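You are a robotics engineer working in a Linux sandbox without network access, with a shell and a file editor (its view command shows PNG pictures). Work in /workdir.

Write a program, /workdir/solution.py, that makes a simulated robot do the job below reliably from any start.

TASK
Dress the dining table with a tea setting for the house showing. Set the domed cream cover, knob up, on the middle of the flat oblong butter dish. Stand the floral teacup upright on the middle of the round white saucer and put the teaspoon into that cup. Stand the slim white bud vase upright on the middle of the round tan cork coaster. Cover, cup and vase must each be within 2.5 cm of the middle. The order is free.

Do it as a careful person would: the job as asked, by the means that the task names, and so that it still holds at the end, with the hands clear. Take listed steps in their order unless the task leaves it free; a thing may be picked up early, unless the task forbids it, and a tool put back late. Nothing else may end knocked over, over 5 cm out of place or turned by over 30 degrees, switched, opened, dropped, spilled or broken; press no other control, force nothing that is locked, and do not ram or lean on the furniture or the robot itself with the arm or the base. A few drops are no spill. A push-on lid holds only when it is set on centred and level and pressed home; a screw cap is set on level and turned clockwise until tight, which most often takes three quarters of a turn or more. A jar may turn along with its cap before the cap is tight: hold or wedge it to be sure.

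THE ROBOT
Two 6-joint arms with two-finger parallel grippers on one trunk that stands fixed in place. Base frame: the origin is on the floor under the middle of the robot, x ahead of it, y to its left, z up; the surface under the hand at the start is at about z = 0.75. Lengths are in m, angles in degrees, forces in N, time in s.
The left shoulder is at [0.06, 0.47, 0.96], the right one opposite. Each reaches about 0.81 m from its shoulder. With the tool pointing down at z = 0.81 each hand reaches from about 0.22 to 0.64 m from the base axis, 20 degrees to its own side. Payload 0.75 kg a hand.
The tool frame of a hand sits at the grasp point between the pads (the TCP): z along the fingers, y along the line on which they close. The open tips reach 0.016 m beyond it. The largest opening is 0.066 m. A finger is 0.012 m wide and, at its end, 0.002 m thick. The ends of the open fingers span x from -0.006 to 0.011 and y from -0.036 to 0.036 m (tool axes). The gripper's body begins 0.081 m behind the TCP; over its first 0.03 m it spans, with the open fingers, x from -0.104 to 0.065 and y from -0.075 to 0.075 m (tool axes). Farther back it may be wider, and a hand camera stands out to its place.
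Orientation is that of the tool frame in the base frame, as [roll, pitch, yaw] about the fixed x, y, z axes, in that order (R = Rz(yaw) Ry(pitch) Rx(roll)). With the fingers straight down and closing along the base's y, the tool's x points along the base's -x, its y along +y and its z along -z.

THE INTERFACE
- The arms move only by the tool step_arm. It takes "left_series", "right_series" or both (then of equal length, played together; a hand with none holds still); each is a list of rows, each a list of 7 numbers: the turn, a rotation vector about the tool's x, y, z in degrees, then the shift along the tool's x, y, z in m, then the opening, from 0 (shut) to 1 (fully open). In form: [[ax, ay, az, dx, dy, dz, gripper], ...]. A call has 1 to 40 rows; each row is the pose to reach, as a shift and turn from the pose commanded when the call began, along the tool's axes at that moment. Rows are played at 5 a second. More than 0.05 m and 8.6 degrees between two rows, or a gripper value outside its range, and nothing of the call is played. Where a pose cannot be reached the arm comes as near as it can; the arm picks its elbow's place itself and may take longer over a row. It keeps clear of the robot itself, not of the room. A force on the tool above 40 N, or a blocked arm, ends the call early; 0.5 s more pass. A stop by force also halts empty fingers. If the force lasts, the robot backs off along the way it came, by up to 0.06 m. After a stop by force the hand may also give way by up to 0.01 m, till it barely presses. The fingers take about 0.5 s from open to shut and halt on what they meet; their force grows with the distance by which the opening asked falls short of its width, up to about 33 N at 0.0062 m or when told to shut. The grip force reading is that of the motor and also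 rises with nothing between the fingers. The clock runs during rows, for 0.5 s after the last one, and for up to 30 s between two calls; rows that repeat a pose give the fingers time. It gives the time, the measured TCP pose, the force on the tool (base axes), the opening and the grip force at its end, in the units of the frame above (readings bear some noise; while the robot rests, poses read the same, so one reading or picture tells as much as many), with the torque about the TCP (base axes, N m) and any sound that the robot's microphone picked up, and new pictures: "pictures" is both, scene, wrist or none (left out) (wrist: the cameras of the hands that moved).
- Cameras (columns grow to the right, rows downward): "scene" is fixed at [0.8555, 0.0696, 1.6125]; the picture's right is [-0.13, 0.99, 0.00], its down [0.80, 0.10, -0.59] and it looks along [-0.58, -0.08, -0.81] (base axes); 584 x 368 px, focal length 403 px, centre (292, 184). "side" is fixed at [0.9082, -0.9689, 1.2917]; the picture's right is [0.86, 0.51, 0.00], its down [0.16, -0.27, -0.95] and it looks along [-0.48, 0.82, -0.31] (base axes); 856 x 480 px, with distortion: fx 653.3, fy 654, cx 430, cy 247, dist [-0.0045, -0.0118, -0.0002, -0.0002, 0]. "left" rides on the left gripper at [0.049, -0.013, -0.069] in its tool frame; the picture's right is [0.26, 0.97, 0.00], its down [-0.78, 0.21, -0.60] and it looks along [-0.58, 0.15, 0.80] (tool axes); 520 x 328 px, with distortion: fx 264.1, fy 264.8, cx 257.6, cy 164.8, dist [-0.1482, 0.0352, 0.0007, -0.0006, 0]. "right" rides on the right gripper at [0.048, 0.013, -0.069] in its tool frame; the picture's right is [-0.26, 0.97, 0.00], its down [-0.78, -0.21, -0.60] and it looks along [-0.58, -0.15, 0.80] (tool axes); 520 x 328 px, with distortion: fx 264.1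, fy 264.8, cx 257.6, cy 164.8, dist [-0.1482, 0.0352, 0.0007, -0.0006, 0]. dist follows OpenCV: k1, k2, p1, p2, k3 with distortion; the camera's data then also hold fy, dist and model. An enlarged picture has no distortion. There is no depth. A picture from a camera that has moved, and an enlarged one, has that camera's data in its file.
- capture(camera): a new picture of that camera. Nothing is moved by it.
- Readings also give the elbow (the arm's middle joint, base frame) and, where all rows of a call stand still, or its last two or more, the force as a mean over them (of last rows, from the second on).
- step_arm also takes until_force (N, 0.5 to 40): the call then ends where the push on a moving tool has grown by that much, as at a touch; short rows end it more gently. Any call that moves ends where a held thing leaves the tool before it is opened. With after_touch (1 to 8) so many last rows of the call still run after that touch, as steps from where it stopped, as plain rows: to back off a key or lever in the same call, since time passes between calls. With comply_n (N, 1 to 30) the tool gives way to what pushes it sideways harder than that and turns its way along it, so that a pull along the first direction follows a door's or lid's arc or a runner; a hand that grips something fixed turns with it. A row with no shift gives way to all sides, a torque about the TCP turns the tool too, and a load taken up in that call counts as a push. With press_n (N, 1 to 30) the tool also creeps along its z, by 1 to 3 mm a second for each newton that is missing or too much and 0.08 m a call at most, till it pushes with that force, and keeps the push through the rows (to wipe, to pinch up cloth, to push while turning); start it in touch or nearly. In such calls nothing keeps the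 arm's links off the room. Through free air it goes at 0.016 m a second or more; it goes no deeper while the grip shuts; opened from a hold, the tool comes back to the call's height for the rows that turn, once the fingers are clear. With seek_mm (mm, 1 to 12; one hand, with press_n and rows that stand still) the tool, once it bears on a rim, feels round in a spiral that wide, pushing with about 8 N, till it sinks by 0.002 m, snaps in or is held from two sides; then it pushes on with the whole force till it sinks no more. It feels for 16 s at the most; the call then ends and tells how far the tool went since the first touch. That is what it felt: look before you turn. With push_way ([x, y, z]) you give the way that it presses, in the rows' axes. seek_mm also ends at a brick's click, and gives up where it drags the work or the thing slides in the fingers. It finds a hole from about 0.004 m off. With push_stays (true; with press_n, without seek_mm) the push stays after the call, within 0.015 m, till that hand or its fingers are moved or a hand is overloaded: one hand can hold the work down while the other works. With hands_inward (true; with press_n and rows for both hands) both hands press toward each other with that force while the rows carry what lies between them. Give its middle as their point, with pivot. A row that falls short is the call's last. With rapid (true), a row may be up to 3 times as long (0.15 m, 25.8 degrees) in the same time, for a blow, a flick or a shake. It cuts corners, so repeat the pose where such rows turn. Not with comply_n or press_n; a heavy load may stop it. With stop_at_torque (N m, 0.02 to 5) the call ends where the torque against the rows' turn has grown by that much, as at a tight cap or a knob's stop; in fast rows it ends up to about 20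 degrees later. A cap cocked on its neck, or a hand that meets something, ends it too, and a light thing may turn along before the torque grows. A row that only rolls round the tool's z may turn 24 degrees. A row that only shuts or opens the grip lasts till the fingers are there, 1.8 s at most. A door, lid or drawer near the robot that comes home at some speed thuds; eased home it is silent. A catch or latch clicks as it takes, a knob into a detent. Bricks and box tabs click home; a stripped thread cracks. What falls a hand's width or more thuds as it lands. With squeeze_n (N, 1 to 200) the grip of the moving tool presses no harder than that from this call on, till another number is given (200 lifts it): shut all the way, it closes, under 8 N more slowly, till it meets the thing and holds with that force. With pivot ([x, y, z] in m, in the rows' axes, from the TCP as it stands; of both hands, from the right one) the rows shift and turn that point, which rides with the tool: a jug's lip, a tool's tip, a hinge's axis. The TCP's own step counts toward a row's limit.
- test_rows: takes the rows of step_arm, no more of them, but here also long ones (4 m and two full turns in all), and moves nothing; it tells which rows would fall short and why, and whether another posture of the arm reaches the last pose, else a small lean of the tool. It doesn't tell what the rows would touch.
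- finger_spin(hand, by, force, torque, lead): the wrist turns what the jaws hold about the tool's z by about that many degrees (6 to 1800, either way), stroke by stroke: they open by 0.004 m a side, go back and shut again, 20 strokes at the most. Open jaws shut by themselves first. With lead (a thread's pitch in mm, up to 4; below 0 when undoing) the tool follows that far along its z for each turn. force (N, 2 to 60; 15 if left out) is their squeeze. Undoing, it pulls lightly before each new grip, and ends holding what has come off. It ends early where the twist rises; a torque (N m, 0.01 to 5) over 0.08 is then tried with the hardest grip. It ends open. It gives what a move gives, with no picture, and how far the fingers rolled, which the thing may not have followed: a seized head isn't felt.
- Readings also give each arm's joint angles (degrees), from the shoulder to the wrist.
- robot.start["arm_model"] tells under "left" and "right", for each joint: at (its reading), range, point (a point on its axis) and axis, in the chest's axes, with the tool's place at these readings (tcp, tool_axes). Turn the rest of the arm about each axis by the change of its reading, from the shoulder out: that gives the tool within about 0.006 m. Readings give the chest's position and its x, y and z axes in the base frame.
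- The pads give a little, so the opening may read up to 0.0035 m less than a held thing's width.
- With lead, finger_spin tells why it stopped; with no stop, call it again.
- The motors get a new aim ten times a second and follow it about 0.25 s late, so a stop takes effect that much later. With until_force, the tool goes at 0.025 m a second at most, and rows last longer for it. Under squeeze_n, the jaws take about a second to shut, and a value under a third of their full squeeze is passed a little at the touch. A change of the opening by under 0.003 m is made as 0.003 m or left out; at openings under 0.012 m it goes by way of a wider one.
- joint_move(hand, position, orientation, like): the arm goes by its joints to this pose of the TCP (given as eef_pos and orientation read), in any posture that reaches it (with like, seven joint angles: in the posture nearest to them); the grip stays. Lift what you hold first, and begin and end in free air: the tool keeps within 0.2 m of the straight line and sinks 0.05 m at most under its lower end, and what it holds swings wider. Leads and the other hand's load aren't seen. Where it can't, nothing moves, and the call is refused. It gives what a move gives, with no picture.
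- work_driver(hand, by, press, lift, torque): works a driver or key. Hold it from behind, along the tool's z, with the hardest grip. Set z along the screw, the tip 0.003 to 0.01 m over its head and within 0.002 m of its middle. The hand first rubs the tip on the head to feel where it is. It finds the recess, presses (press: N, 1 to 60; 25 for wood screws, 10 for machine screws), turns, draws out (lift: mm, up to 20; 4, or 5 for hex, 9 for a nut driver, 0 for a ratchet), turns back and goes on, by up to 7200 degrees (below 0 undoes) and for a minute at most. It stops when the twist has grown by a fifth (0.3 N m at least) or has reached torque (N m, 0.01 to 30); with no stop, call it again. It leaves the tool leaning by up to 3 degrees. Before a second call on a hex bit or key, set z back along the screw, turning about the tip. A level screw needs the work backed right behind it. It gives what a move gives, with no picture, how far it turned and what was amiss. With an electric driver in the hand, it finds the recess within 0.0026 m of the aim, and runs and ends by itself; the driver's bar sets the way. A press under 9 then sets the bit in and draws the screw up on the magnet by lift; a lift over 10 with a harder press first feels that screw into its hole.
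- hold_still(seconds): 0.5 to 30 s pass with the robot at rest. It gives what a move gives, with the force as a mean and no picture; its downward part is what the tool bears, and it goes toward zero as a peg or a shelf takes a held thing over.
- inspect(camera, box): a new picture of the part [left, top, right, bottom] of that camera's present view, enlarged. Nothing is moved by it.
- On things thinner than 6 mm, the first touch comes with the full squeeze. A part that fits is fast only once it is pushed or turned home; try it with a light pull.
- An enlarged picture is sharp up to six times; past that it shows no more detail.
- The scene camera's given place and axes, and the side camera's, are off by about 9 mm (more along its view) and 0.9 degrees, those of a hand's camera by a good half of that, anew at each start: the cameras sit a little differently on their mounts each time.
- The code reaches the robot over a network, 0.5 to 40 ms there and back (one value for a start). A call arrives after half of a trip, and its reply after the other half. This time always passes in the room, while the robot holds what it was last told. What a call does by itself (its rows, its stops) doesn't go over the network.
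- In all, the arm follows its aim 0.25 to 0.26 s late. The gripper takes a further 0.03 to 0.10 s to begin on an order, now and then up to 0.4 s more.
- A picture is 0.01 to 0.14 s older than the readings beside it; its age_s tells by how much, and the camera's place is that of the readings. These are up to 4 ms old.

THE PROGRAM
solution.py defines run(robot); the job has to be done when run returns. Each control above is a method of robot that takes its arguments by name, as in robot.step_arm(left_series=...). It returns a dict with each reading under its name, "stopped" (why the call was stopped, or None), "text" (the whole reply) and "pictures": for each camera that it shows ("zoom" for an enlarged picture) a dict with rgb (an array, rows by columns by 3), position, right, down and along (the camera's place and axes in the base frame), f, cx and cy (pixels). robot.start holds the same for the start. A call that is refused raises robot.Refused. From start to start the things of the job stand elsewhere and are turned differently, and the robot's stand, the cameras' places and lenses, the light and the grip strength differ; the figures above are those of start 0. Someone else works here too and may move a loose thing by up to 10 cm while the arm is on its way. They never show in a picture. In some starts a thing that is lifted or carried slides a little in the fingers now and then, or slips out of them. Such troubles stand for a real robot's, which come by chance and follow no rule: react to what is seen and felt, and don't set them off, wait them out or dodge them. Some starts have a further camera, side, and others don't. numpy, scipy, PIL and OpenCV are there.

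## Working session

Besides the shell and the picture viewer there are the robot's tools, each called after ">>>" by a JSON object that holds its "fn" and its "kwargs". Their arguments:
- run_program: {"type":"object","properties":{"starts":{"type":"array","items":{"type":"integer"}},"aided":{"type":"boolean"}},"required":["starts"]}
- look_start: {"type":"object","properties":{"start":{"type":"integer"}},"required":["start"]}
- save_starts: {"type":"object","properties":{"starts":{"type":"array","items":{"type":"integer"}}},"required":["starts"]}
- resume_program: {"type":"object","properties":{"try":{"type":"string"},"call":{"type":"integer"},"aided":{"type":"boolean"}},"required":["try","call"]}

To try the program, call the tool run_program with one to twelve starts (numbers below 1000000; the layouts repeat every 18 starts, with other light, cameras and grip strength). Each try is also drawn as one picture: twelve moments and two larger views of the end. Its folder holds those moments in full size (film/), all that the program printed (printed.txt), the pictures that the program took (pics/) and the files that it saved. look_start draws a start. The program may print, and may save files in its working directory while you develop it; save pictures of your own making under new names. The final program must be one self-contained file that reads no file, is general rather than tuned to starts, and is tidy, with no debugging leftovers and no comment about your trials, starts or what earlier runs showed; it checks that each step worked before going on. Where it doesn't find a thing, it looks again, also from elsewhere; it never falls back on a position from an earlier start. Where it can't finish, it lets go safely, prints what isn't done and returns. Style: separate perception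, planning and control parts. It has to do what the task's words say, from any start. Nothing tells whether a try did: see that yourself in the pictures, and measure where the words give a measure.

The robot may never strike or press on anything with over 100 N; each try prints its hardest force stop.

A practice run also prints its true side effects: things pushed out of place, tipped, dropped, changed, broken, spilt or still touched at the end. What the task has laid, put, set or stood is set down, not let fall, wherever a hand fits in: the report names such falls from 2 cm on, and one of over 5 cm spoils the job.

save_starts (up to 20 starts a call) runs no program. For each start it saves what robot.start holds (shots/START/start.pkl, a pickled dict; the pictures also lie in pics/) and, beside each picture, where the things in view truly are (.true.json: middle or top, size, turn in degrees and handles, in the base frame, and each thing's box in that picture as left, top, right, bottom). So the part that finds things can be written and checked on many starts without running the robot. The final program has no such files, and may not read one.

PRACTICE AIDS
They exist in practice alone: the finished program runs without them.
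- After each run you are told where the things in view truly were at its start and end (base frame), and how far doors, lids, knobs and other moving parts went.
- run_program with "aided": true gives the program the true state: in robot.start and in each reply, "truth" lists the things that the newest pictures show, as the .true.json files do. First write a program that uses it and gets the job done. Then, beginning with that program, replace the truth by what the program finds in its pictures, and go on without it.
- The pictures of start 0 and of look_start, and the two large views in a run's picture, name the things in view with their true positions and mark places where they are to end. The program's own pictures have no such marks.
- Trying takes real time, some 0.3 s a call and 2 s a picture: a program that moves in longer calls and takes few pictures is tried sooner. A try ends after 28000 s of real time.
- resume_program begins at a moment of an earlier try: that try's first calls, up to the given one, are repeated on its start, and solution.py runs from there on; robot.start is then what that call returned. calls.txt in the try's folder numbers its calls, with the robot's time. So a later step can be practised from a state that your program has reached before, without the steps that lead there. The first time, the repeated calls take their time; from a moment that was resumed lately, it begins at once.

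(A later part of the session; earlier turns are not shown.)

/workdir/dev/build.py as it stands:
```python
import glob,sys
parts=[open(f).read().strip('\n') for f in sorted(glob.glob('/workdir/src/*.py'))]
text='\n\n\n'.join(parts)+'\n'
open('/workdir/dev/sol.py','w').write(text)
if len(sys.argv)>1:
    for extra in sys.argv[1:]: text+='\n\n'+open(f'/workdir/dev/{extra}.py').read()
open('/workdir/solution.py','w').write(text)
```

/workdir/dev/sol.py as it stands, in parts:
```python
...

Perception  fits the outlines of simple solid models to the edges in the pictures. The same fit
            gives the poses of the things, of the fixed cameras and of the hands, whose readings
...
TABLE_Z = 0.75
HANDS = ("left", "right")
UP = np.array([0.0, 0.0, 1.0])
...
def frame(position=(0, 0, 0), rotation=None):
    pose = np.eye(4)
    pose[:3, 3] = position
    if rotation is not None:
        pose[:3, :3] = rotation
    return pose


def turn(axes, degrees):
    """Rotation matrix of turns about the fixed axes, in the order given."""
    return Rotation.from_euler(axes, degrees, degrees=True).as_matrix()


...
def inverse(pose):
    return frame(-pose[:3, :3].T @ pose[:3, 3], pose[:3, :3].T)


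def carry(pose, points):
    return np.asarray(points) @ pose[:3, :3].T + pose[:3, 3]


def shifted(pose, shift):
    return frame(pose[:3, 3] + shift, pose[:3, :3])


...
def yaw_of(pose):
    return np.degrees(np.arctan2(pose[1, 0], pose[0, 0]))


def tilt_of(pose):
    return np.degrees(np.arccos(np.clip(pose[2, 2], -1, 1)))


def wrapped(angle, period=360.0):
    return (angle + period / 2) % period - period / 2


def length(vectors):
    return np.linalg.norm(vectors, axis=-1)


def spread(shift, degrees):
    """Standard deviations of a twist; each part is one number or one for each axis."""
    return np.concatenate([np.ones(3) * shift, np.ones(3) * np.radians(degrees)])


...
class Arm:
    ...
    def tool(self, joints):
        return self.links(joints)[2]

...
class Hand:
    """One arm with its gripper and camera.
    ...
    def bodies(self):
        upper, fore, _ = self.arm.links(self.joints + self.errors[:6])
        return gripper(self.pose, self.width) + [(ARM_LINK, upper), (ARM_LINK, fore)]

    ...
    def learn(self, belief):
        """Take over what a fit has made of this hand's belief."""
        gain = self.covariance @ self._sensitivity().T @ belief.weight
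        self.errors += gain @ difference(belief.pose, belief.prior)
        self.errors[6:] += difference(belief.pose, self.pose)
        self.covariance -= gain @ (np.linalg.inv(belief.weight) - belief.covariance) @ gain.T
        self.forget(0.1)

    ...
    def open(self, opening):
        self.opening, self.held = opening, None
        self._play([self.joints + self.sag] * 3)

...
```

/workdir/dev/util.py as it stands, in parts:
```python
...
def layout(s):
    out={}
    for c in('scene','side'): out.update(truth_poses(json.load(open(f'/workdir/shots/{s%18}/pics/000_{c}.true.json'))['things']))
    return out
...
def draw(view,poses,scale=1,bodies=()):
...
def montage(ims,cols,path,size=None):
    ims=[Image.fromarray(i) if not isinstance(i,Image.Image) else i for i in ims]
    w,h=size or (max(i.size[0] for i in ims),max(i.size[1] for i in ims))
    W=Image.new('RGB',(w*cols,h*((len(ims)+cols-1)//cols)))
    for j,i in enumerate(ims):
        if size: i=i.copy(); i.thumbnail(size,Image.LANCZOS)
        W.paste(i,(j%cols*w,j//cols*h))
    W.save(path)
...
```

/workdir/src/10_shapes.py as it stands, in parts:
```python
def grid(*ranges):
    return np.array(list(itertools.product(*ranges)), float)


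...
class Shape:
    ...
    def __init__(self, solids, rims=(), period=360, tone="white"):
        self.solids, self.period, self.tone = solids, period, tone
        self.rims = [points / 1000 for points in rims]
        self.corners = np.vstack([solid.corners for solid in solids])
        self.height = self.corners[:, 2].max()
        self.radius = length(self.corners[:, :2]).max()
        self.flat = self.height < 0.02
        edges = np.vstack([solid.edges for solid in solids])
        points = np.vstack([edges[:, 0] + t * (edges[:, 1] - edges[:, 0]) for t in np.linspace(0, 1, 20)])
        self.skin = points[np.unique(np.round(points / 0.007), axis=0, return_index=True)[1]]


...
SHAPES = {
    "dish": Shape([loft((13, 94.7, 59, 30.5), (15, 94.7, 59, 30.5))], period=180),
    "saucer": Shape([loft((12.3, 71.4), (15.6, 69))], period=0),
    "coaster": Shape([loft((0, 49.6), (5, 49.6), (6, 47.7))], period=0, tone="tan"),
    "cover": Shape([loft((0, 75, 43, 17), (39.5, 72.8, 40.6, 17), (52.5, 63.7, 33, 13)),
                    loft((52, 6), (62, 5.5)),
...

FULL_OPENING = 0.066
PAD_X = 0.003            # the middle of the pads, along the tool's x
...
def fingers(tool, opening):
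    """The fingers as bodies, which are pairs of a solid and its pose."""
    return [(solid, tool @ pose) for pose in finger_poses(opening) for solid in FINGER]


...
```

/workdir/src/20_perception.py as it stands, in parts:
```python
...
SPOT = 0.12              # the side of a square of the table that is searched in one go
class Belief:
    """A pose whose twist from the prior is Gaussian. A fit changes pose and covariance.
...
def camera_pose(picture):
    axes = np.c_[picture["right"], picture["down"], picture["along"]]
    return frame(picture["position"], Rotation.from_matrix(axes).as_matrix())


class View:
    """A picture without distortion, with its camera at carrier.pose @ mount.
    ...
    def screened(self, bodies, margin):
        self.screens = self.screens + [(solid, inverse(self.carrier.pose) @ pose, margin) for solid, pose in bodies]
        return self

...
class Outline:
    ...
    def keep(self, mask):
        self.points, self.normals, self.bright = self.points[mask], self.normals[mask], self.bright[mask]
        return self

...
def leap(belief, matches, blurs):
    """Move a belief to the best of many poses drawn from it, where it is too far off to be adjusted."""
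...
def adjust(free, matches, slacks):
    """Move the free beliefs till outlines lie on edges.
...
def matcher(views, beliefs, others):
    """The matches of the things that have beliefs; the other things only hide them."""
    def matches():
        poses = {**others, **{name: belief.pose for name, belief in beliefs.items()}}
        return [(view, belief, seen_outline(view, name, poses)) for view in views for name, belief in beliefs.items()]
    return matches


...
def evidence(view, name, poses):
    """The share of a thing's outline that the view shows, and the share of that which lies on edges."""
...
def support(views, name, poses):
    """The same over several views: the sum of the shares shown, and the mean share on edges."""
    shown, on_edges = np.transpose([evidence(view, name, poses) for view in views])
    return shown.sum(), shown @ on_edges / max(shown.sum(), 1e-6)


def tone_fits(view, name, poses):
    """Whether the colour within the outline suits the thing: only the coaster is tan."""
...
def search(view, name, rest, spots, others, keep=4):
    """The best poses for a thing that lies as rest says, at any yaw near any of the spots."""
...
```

```bash
cd /workdir && export OMP_NUM_THREADS=1 && cat > src/25_scene.py <<'E'
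# ======================================================================================
# Perception: the scene
# ======================================================================================

SURE, LIKELY = 0.72, 0.55                  # shares of an outline that lie on edges
WHOLE_TABLE = grid(np.arange(0.26, 0.8, SPOT), np.arange(-0.48, 0.55, SPOT))
IN_GRIP = spread((0.004, 0.002, 0.004), (5, 7, 4))     # how far a held thing may have slid, in tool axes


def spots_near(pose):
    return pose[:2, 3] + grid((-SPOT / 2, SPOT / 2), (-SPOT / 2, SPOT / 2))


def apart(pose, other):
    return length(pose[:2, 3] - other[:2, 3])


def grounded(name, pose, poses):
    """The pose with its lowest point on the table, or on the flat thing that it stands in."""
    floors = [FLOORS[base] for base in FLOORS if base in poses and name not in FLOORS
              and apart(pose, poses[base]) < SHAPES[base].inner]
    return shifted(pose, (TABLE_Z + max(floors, default=0) - lowest(name, pose)) * UP)


def resting_belief(name, pose, poses, shift, yaw):
    """A thing on the bare table is level; one that touches a flat thing, or is not upright, need not be."""
    propped = name not in FLOORS and any(
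        base in poses and apart(pose, poses[base]) < SHAPES[base].radius + SHAPES[name].inner for base in FLOORS)
    if name == "spoon" and in_cup(pose, poses):
        return Belief(pose, spread(0.004, 5))
    height, tilt = (0.001, 1.5) if propped or tilt_of(pose) > 1 else (1e-4, 0.01)
    return Belief(pose, spread((shift, shift, height), (tilt, tilt, yaw)))


def held_belief(tool, grip, doubt):
    """A held thing slides and turns about the fingers."""
    pose, axes = tool @ grip, tool[:3, :3]
    lever = np.cross(axes.T, pose[:3, 3] - tool[:3, 3]).T
    to_twist = np.block([[axes, lever], [np.zeros((3, 3)), axes]])
    return Belief(pose, to_twist @ np.diag(doubt ** 2) @ to_twist.T)


def in_cup(spoon, poses):
    """Whether the spoon's bowl is down in the cup."""
    if "cup" not in poses:
        return False
    x, y, z = carry(inverse(poses["cup"]) @ spoon, SPOON_BOWL)
    return np.hypot(x, y) < 0.035 and z < 0.05 and spoon[2, 0] < -0.3


def overlaps(name, pose, others):
    """Whether the thing would stand where another of its kind, flat or tall, does."""
    return any(SHAPES[other].flat == SHAPES[name].flat and "spoon" not in (name, other) and
               apart(pose, others[other]) < 0.9 * (SHAPES[name].inner + SHAPES[other].inner) for other in others)


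class Scene:
    """Where the things rest, and what the cameras make of it."""

    def __init__(self, robot, hands):
        self.robot, self.hands, self.poses = robot, hands, {}
        self.lenses = {name: picture for name, picture in robot.start["pictures"].items() if name not in HANDS}
        self.fixed = {name: Belief(camera_pose(picture), spread(0.012, 1.0)) for name, picture in self.lenses.items()}
        self.table_points = np.zeros((0, 2))
        self.last_seen = {}

    # ---- pictures

    def view(self, camera, point=None, radius=0.13):
        """A new view; that of a fixed camera may be enlarged around a point."""
        if camera in self.hands:
            hand = self.hands[camera]
            view = View(self.robot.capture(camera=camera)["pictures"][camera], hand.belief(), hand.mount)
            view.screened(fingers(hand.pose, hand.width), 0.001)
        else:
            view = View(self._picture(camera, point, radius), self.fixed[camera])
        view.camera = camera
        return view.screened([body for side, hand in self.hands.items() if side != camera
                              for body in hand.bodies()], 0.004)

    def _picture(self, camera, point, radius):
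        lens = self.lenses[camera]
        if point is not None:
            local, size = carry(inverse(self.fixed[camera].pose), point), np.array(lens["rgb"].shape[1::-1])
            middle = (lens["cx"], lens["cy"]) + lens["f"] * local[:2] / local[2]
            half = size / size[1] * min(lens["f"] * radius / abs(local[2]), size[1] / 2 - 1)
            middle = np.clip(middle, half, size - half)
            box = [int(round(edge)) for edge in np.r_[middle - half, middle + half]]
            return self.robot.inspect(camera=camera, box=box)["pictures"]["zoom"]
        return self.robot.capture(camera=camera)["pictures"][camera]

    def everything(self):
        """The poses of the resting and of the held things."""
        return {**self.poses, **{hand.held: hand.pose @ hand.grip for hand in self.hands.values() if hand.held}}

    # ---- fitting

    def align(self, view):
        """Bring a camera's belief near the truth, by the resting things."""
        view.carrier.pose = view.carrier.prior
        beliefs = {name: Belief(pose) for name, pose in self.poses.items()}
        matches = matcher([view], beliefs, self.everything())
        if beliefs and np.trace(view.carrier.doubt) > 0.005 ** 2:
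            leap(view.carrier, matches, (6, 4, 2.5, 1.5))
            adjust([view.carrier], matches, (3, 2, 2))

    def register(self, views, grip_doubt=IN_GRIP):
        """Fit the cameras and all known things to the views together; gives the poses of the things."""
        beliefs = {name: resting_belief(name, pose, self.poses, 0.003, 3) for name, pose in self.poses.items()}
        for view in views:
            hand = self.hands.get(view.camera)
            if hand and hand.held:
                beliefs[hand.held] = held = held_belief(view.carrier.pose, hand.grip, grip_doubt)
                leap(held, matcher([view], {hand.held: held}, self.poses), (6, 4, 2.5, 1.5))
        carriers = list(dict.fromkeys(view.carrier for view in views))
        adjust(carriers + list(beliefs.values()), matcher(views, beliefs, self.everything()), (3, 3, 2, 2, 1.5, 1.5))
        return {**self.everything(), **{name: belief.pose for name, belief in beliefs.items()}}

    def commit(self, views, poses):
        """Keep what a fit has found."""
        self.poses = {name: poses[name] for name in self.poses}
        self.last_seen.update(self.poses)
        for camera, view in {view.camera: view for view in views}.items():
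            if camera in self.fixed:
                self.fixed[camera] = Belief(view.carrier.pose, view.carrier.covariance + np.diag(spread(5e-4, 0.05) ** 2))
                continue
            hand = self.hands[camera]
            hand.learn(view.carrier)
            if hand.held:
                hand.grip = inverse(hand.pose) @ poses[hand.held]

    # ---- finding

    def refined(self, views, name, pose):
        """The pose near this one that fits the views best, and its support."""
        others = {other: at for other, at in self.everything().items() if other != name}
        for slacks in ((3, 2), (2, 1.5, 1.5)):
            pose = pose if name == "spoon" and in_cup(pose, others) else grounded(name, pose, others)
            belief = resting_belief(name, pose, others, 0.01, 15)
            adjust([belief], matcher(views, {name: belief}, others), slacks)
            pose = belief.pose
        poses = {**others, name: pose}
        shown, on_edges = support(views, name, poses)
        possible = shown > 0.3 and not overlaps(name, pose, others) and tone_fits(views[0], name, poses)
        return pose, on_edges * possible

    def find(self, views, name, spots, rests=None):
        """The likeliest pose of a thing near the spots, and its support."""
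        others = {other: at for other, at in self.everything().items() if other != name}
        trials = [pose for view in views for rest in rests or RESTS[name][:1]
                  for pose in search(view, name, rest, spots, others)]
        found = sorted((self.refined(views, name, pose) for pose in trials), key=lambda pair: -pair[1])
        if name == "spoon":
            found = self._from_close(views, name, [pose for pose, on_edges in found if on_edges > 0.45])
        return found[0] if found else (None, 0.0)

    def _from_close(self, views, name, poses):
        """Judge the first few distinct poses again with an enlarged picture of each."""
        found = []
        for pose in poses:
            if len(found) < 4 and all(apart(pose, other) > 0.01 for other, _ in found):
                found.append(self.refined(views + [self.view("scene", pose[:3, 3], 0.09)], name, pose))
                if found[-1][1] > SURE:
                    break
        return sorted(found, key=lambda pair: -pair[1])

    def follow(self, views, names, poses):
        """Search again for things that the views don't show where they were; tells whether that changed any."""
        changed = False
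        for name in [name for name in SHAPES if name in names and name in self.poses]:
            shown, on_edges = support(views, name, poses)
            if shown > 0.35 and on_edges < SURE and not (name == "spoon" and in_cup(poses[name], poses)):
                pose, better = self.find(views, name, spots_near(self.poses[name]))
                if better > max(LIKELY, on_edges + 0.05):
                    self.poses[name], changed = pose, True
                elif on_edges < 0.4:
                    del self.poses[name]
                    changed = True
        return changed

    def update(self, views, names):
        """Fit everything to the views, and follow the named things if they were moved."""
        for view in views:
            self.align(view)
        poses = self.register(views)
        if self.follow(views, names, poses):
            for view in views:
                self.align(view)
            poses = self.register(views)
        return poses

    def look(self, hand, subject, point=None):
        """Look with a hand's camera and the scene camera; gives the subject's support in the hand's view."""
        views = [self.view("scene", point), self.view(hand.side)]
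        poses = self.update(views, [name for name in SHAPES if name != "spoon" or name == subject])
        self.commit(views, poses)
        return views, poses

    def survey(self):
        """With the hands out of the way, check every thing and search for those that are missing."""
        views = []
        for camera in ("scene", "left", "right", "side"):
            missing = [name for name in SHAPES if name not in self.everything()]
            if camera == "side" and not (missing and camera in self.fixed):
                continue
            views.append(self.view(camera))
            self.align(views[-1])
            if camera in ("right", "side"):
                self.poses = self.register(views)
                self.follow(views, SHAPES, self.poses)
            for name in SHAPES:
                if name not in self.everything() and (name != "spoon" or camera in ("right", "side")):
                    self.recover(views, name)
            if self.poses:
                self.poses = self.register(views)
        self.commit(views, self.poses)
        footprints = [carry(pose, 0.8 * SHAPES[name].corners)[:, :2] for name, pose in self.poses.items()]
        self.table_points = np.vstack([self.table_points] + footprints)

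    def recover(self, views, name):
        """Search for a missing thing: near where it was, then anywhere, then fallen over."""
        near = [spots_near(self.last_seen[name])] if name in self.last_seen else []
        best = (None, 0.0)
        for spots, rests in [(spots, RESTS[name]) for spots in near] + [(WHOLE_TABLE, RESTS[name][:1])]:
            if best[1] < SURE:
                best = max(best, self.find(views, name, spots, rests), key=lambda pair: pair[1])
        if best[1] > LIKELY:
            self.poses[name] = best[0]
E
python3 - <<'E'
p='/workdir/src/10_shapes.py'; t=open(p).read()
t=t.replace('''        self.flat = self.height < 0.02
''','''        self.inner = abs(self.corners[:, 1]).max()
        self.flat = self.height < 0.02
''')
t=t.replace('''FULL_OPENING = 0.066''','''FLOORS = {"dish": 0.006, "saucer": 0.005, "coaster": 0.006}       # the heights at which they bear a thing
BASES = {"cover": "dish", "cup": "saucer", "spoon": "cup", "vase": "coaster"}
SPOON_BOWL, SPOON_TIP = np.array([0.047, 0, 0.005]), np.array([0.070, 0, 0.009])

# The ways in which a thing can rest on the table, the proper one first.
RESTS = {name: [np.eye(4)] for name in SHAPES}
RESTS["vase"].append(frame((-0.06, 0, 0.032), turn("y", 94)))

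FULL_OPENING = 0.066''')
t=t.rstrip()+'''


def lowest(name, pose):
    return carry(pose, SHAPES[name].corners)[:, 2].min()
'''
open(p,'w').write(t)
E
cat > dev/t_survey.py <<'E'
from util import *
class Fake:
    def __init__(s,d): s.d=d; s.start=d['start']
    def capture(s,camera): return {'pictures':{camera:s.d.get(camera) or s.start['pictures'][camera]}}
    def inspect(s,camera,box): return {'pictures':{'zoom':s.d['zoom']}}
np.set_printoptions(suppress=True,precision=1,linewidth=200)
ims=[]
for s in map(int,sys.argv[1:]):
    d=pickle.load(open(f'../runs/005_start{s}/park.pkl','rb')); r=Fake(d); t=time.time()
    hands={h:Hand(r,h) for h in HANDS}
    for h in HANDS: hands[h].joints=d['joints'][h]
    sc=Scene(r,hands); keep={}
    commit=sc.commit
    def c(views,poses): keep['v']=views; commit(views,poses)
    sc.commit=c; sc.survey(); tr=layout(s)
    print(s,f'{time.time()-t:.0f}s')
    for n in sc.poses: print('  ',n,(sc.poses[n][:3,3]-tr[n][:3,3])*1e3,f'{wrapped(yaw_of(sc.poses[n])-yaw_of(tr[n]),SHAPES[n].period or 1):.1f}',[tuple(np.round(evidence(v,n,sc.poses),2).tolist()) for v in keep['v']])
    for h in HANDS: print('  ',h,np.degrees(hands[h].errors[:6]),hands[h].errors[6:]*[1e3,1e3,1e3,57,57,57])
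    ims+=[draw(v,sc.poses,1,[(so,v.carrier.pose@T) for so,T,_ in v.screens]) for v in keep['v'][:3]]
montage(ims,3,f'/tmp/a{sys.argv[1]}.png')
E
python3 dev/build.py; cd dev; (python3 t_survey.py 1 5 6 > /tmp/o1 2>&1 &  python3 t_survey.py 11 13 14 > /tmp/o2 2>&1; wait); cat /tmp/o1 /tmp/o2
```

```text
1 27s
   dish [-13.   -1.3 -12.9] 1.0 [(1.0, 0.79), (1.0, 0.9), (1.0, 0.86)]
   saucer [-13.6  -4.1 -12.2] -0.3 [(1.0, 0.87), (1.0, 0.62), (0.66, 0.65)]
   coaster [-7.3 -2.9 -0.1] 0.4 [(1.0, 0.92), (1.0, 0.37), (1.0, 0.7)]
   cover [-14.    0.7  -0.1] -0.1 [(1.0, 0.94), (0.77, 0.84), (1.0, 0.27)]
   vase [-8.8 -0.7 -0. ] 0.3 [(1.0, 0.89), (1.0, 0.52), (1.0, 0.86)]
   cup [-10.8  -2.5  -0. ] 1.6 [(1.0, 0.9), (1.0, 0.87), (0.0, 0.0)]
   spoon [-6.6 -1.1  0.4] -0.1 [(1.0, 0.8), (0.48, 0.52), (0.39, 0.46)]
   left [-0.6 -1.3 -1.9 -0.3  4.2 -0.8] [ 4.7 -2.5  1.9 -0.   0.2  0. ]
   right [ 1.4 -0.6 -1.  -3.3  2.2 -0.4] [ 2.2  5.2  0.7 -0.2  0.1  0.1]
5 44s
   dish [  2.3  15.2 -12.8] -0.3 [(1.0, 0.94), (1.0, 0.9), (0.87, 0.75), (1.0, 0.93)]
   saucer [  0.9  14.7 -12.3] 0.2 [(1.0, 0.85), (0.0, 0.0), (0.0, 0.0), (0.69, 0.9)]
   coaster [17.5 35.4 -0. ] 0.1 [(1.0, 0.95), (0.0, 0.0), (0.74, 0.22), (1.0, 0.32)]
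   cover [ 3.3 20.1 -0.1] -0.3 [(0.94, 0.9), (1.0, 0.93), (1.0, 0.89), (1.0, 0.4)]
   vase [ 1.5 12.3 -0.1] 0.2 [(1.0, 0.57), (0.49, 0.58), (1.0, 0.68), (0.88, 0.51)]
   spoon [-118.2 -298.6    0.4] -81.1 [(1.0, 0.65), (0.0, 0.0), (0.0, 0.0), (0.34, 0.55)]
   left [ 1.  -1.3 -1.8  2.2  1.5 -0.8] [ 5.5  3.3  1.1  0.   0.1 -0. ]
   right [ 0.1 -1.7 -3.2  1.2  4.6  5.7] [ 7.3  5.1  2.7  0.1  0.2 -0.1]
6 66s
   dish [  6.7  15.3 -12.8] -1.2 [(0.94, 0.88), (0.95, 0.82), (0.72, 0.85), (0.76, 0.56)]
   saucer [  6.1  15.8 -12.2] 0.4 [(1.0, 0.96), (1.0, 0.92), (1.0, 0.86), (0.77, 0.91)]
   cover [14.2 16.9 -0.1] -1.7 [(1.0, 0.86), (1.0, 0.95), (1.0, 0.75), (1.0, 0.78)]
   vase [-10.4  43.9  -3.5] -0.0 [(1.0, 0.31), (1.0, 0.82), (1.0, 0.16), (1.0, 0.35)]
   cup [12.6 17.2 -0.2] -30.9 [(1.0, 0.74), (1.0, 0.82), (1.0, 0.68), (1.0, 0.75)]
   spoon [13.5 11.7  0.4] -7.4 [(1.0, 0.72), (0.0, 0.0), (1.0, 0.51), (1.0, 0.66)]
   left [ 0.7 -3.2 -4.9  1.7  3.6  1.7] [13.7  4.8  3.4  0.   0.3 -0.1]
   right [-0.1 -2.1  2.6  2.1 -1.5 -0.1] [ 5.2 -0.7 -1.5  0.1  0.   0.1]
11 24s
   dish [  9.4   3.1 -12.9] -0.1 [(1.0, 0.84), (1.0, 0.9), (1.0, 0.83)]
   saucer [  6.6   1.9 -12.3] 0.4 [(1.0, 0.96), (0.27, 0.76), (0.15, 0.22)]
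   coaster [10.3  8.6 -0. ] -0.4 [(1.0, 0.87), (0.0, 0.0), (1.0, 0.9)]
   cover [ 8.8 10.9 -0.1] -0.3 [(1.0, 0.98), (1.0, 0.97), (1.0, 0.59)]
   vase [ 9.5  5.5 -0. ] -0.4 [(1.0, 0.73), (1.0, 0.55), (1.0, 0.86)]
   cup [10.4 10.3 -0. ] 0.2 [(1.0, 0.92), (0.56, 0.89), (0.0, 0.0)]
   spoon [15.6  8.9  0.4] 1.4 [(1.0, 0.68), (0.7, 0.49), (0.92, 0.57)]
   left [ 0.4 -1.8 -2.8  2.3  0.4 -0.4] [ 8.2  1.3  1.2  0.   0.1 -0. ]
   right [ 1.6 -2.8 -2.7 -1.3  0.9  3.5] [11.1  9.2  1.7 -0.1  0.2 -0. ]
13 24s
   dish [  3.1   1.8 -12.9] 0.4 [(1.0, 0.8), (1.0, 0.9), (1.0, 0.95)]
   saucer [  1.8   0.9 -12.2] 0.4 [(1.0, 0.9), (0.63, 0.74), (1.0, 0.89)]
   coaster [ 5.5 -2.8 -0. ] -0.5 [(1.0, 0.91), (0.32, 0.25), (1.0, 0.89)]
   cover [ 3.  5. -0.] 0.0 [(1.0, 0.94), (1.0, 0.93), (1.0, 0.32)]
   vase [ 5.  -1.4 -0. ] -0.2 [(1.0, 0.84), (0.73, 0.51), (1.0, 0.91)]
   cup [ 3.   2.4 -0.1] -0.3 [(1.0, 0.88), (0.43, 0.84), (0.37, 0.22)]
   spoon [ 5.6 -4.6  0.4] 0.6 [(1.0, 0.79), (0.0, 0.0), (1.0, 0.8)]
   left [-1.7 -0.7 -2.6  4.1  2.2 -2.7] [ 4.1 -9.4  1.3  0.2  0.3 -0.1]
   right [ 0.9 -2.1 -1.8 -2.5  0.6  0.1] [ 8.   3.7  0.9 -0.1  0.2  0. ]
14 27s
   dish [ 27.7  17.  -12.9] -0.6 [(1.0, 0.92), (1.0, 0.56), (0.82, 0.58)]
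   saucer [ 29.8  19.  -12.3] 0.1 [(1.0, 0.96), (0.38, 0.4), (0.53, 0.82)]
   coaster [38.7 36.5 -0. ] -0.4 [(1.0, 0.87), (0.46, 0.72), (1.0, 0.2)]
   cover [31.8 27.8 -0.1] -0.2 [(0.9, 0.91), (1.0, 0.88), (1.0, 0.8)]
   vase [35.1 33.7 -0.1] 0.3 [(1.0, 0.74), (1.0, 0.82), (1.0, 0.27)]
   cup [38.1 30.1  0. ] 25.0 [(1.0, 0.79), (0.54, 0.25), (0.0, 0.0)]
   spoon [35.3 36.1  0.4] 0.3 [(1.0, 0.78), (0.26, 0.74), (0.59, 0.36)]
   left [ 0.7 -1.  -1.2  5.7 -1.5 -3.1] [ 5.  -1.1 -1.   0.2  0.2  0.1]
   right [ 0.4 -0.4  3.9  0.1 -4.6 -1.9] [-0.6  0.4 -2.9  0.  -0.2  0. ]
```

```bash
cd /workdir && export OMP_NUM_THREADS=1 && python3 - <<'E'
p='/workdir/src/10_shapes.py'; t=open(p).read()
t=t.replace("return carry(pose, SHAPES[name].corners)[:, 2].min()","return min(pose[2, 3], carry(pose, SHAPES[name].corners)[:, 2].min())")
open(p,'w').write(t)
E
python3 dev/build.py; cd dev; (python3 t_survey.py 1 5 6 > /tmp/o1 2>&1 &  python3 t_survey.py 11 13 14 > /tmp/o2 2>&1; wait); cat /tmp/o1 /tmp/o2
```

```text
1 25s
   dish [-9.4 -0.9 -0.1] 0.6 [(1.0, 0.98), (1.0, 0.96), (1.0, 0.96)]
   saucer [-8.2 -2.  -0. ] -0.1 [(1.0, 0.98), (1.0, 0.97), (0.69, 0.98)]
   coaster [-7.9 -1.5  0. ] 0.3 [(1.0, 0.96), (1.0, 0.65), (1.0, 0.91)]
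   cover [-10.8  -1.9   0. ] 0.3 [(1.0, 0.99), (0.77, 0.98), (1.0, 0.82)]
   vase [-7.3  0.5  0. ] -0.4 [(1.0, 0.94), (1.0, 0.93), (1.0, 0.89)]
   cup [-9.6 -3.4  0. ] 1.0 [(1.0, 0.93), (1.0, 0.9), (0.0, 0.0)]
   spoon [-7.9 -2.   0.4] 0.2 [(1.0, 0.79), (0.44, 0.96), (0.39, 0.92)]
   left [ 0.   0.4  0.5 -1.3  1.7 -0.4] [-2.2 -0.   0.2 -0.   0.   0. ]
   right [ 0.5  0.   0.2 -2.   1.4 -0.7] [-0.7  1.3  0.2 -0.1  0.   0. ]
5 32s
   dish [ 7.3 23.9 -0. ] 0.4 [(1.0, 0.98), (1.0, 0.96), (0.87, 0.97)]
   saucer [10.1 23.  -0. ] -0.3 [(1.0, 0.87), (0.0, 0.0), (0.0, 0.0)]
   coaster [10.7 27.2 -0. ] 0.1 [(1.0, 0.96), (0.0, 0.0), (0.79, 0.97)]
   cover [ 6.7 20.   0. ] -0.3 [(0.95, 0.92), (1.0, 0.95), (1.0, 0.88)]
   vase [ 8.3 26.6  0. ] 0.1 [(1.0, 0.88), (0.52, 0.89), (1.0, 0.88)]
   cup [ 6.9 20.1 -0. ] -1.4 [(1.0, 0.55), (0.62, 0.84), (0.0, 0.0)]
   spoon [-124.9  265.3    0.4] -78.3 [(1.0, 0.6), (0.0, 0.0), (0.0, 0.0)]
   left [ 1.7 -0.7 -0.5  1.3  0.3 -1. ] [ 2.5  5.6  0.3 -0.   0.   0. ]
   right [ 2.4 -1.5 -0.3  1.2 -0.8  6.4] [ 6.  15.4  0.1 -0.1 -0.  -0.1]
6 32s
   dish [17.7 15.7 -0. ] -0.6 [(1.0, 0.98), (1.0, 0.97), (0.89, 0.96)]
   saucer [19.  16.8 -0. ] -0.3 [(1.0, 0.95), (1.0, 0.97), (1.0, 0.96)]
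   coaster [17.5 17.5  0. ] -0.2 [(1.0, 0.92), (1.0, 0.87), (1.0, 0.98)]
   cover [20.5 16.1 -0. ] -0.5 [(1.0, 0.92), (1.0, 0.99), (1.0, 0.84)]
   vase [17.8 16.3  0. ] -0.4 [(1.0, 0.85), (1.0, 0.91), (1.0, 0.88)]
   cup [20.5 17.5  0.1] -26.6 [(1.0, 0.76), (1.0, 0.85), (1.0, 0.71)]
   spoon [19.1 17.4  0.4] 0.5 [(1.0, 0.81), (0.0, 0.0), (0.84, 0.72)]
   left [ 2.  -2.9 -1.6 -0.4 -0.1  2.1] [10.5  9.8  1.  -0.1  0.1 -0.1]
   right [ 2.1 -2.8 -1.5 -0.   0.7  1.4] [10.2  9.1  1.2 -0.1  0.2 -0. ]
11 24s
   dish [11.3  9.9 -0. ] 0.3 [(1.0, 0.99), (1.0, 0.94), (1.0, 0.98)]
   saucer [12.   9.6 -0. ] 0.5 [(1.0, 0.99), (0.28, 0.96), (0.16, 0.99)]
   coaster [13.2  9.9  0. ] 0.1 [(1.0, 0.92), (0.0, 0.0), (1.0, 0.95)]
   cover [10.2  8.9  0. ] 0.3 [(1.0, 0.99), (1.0, 0.99), (1.0, 0.9)]
   vase [12.9 10.5  0. ] 0.4 [(1.0, 0.9), (1.0, 0.79), (1.0, 0.92)]
   cup [11.   8.8  0. ] 0.6 [(1.0, 0.92), (0.56, 0.89), (0.0, 0.0)]
   spoon [10.4  9.7  0.4] -0.4 [(1.0, 0.82), (0.61, 0.6), (0.88, 0.87)]
   left [ 0.7 -0.3 -0.1  1.5 -2.3 -0.7] [ 1.9  1.6 -0.9  0.  -0.   0. ]
   right [ 1.  -1.  -0.5 -0.5 -1.5  2.2] [ 4.1  6.1 -0.2 -0.1  0.  -0. ]
13 23s
   dish [ 4.9  1.2 -0. ] 0.3 [(1.0, 0.99), (1.0, 0.96), (1.0, 0.98)]
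   saucer [ 5.8  0.2 -0. ] 0.3 [(1.0, 0.99), (0.67, 0.98), (1.0, 0.97)]
   coaster [7.3 0.9 0. ] -0.3 [(1.0, 0.87), (0.33, 0.81), (1.0, 0.96)]
   cover [2.6 1.6 0. ] 0.3 [(1.0, 0.95), (1.0, 0.97), (1.0, 0.93)]
   vase [7.2 1.4 0. ] -0.4 [(1.0, 0.87), (1.0, 0.83), (1.0, 0.92)]
   cup [4.1 0.2 0. ] -1.0 [(1.0, 0.89), (0.43, 0.87), (0.33, 0.76)]
   spoon [7.4 0.  0.4] 0.5 [(1.0, 0.8), (0.0, 0.0), (1.0, 0.77)]
   left [-0.5 -0.1 -0.1  2.3 -0.4 -1.7] [ 0.7 -3.7 -0.2  0.1  0.   0. ]
   right [ 0.4 -1.  -0.4 -1.6 -0.7  0.1] [ 3.6  1.7 -0.  -0.1  0.  -0. ]
14 26s
   dish [33.2 31.   0. ] 0.3 [(1.0, 0.94), (1.0, 0.99), (0.86, 0.98)]
   saucer [34.7 28.8 -0. ] -0.4 [(1.0, 0.97), (0.44, 0.95), (0.5, 0.98)]
   coaster [35.1 30.7 -0. ] -0.1 [(1.0, 0.88), (0.43, 0.9), (1.0, 0.97)]
   cover [31.6 29.8 -0. ] 0.1 [(0.9, 0.92), (1.0, 0.97), (1.0, 0.94)]
   vase [35.6 33.  -0. ] 0.4 [(1.0, 0.74), (1.0, 0.91), (1.0, 0.86)]
   cup [32.7 27.5  0. ] 27.0 [(1.0, 0.83), (0.47, 0.54), (0.0, 0.0)]
   spoon [35.1 30.4  0.4] 0.3 [(1.0, 0.84), (0.24, 0.74), (0.51, 0.72)]
   left [ 1.6 -2.6 -1.9  4.9 -1.5 -1.5] [10.7  3.9 -0.1  0.1  0.1  0.1]
   right [ 4.1 -3.9 -2.9 -1.5 -0.6  0.7] [15.5 15.6  1.7 -0.3  0.2 -0. ]
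```

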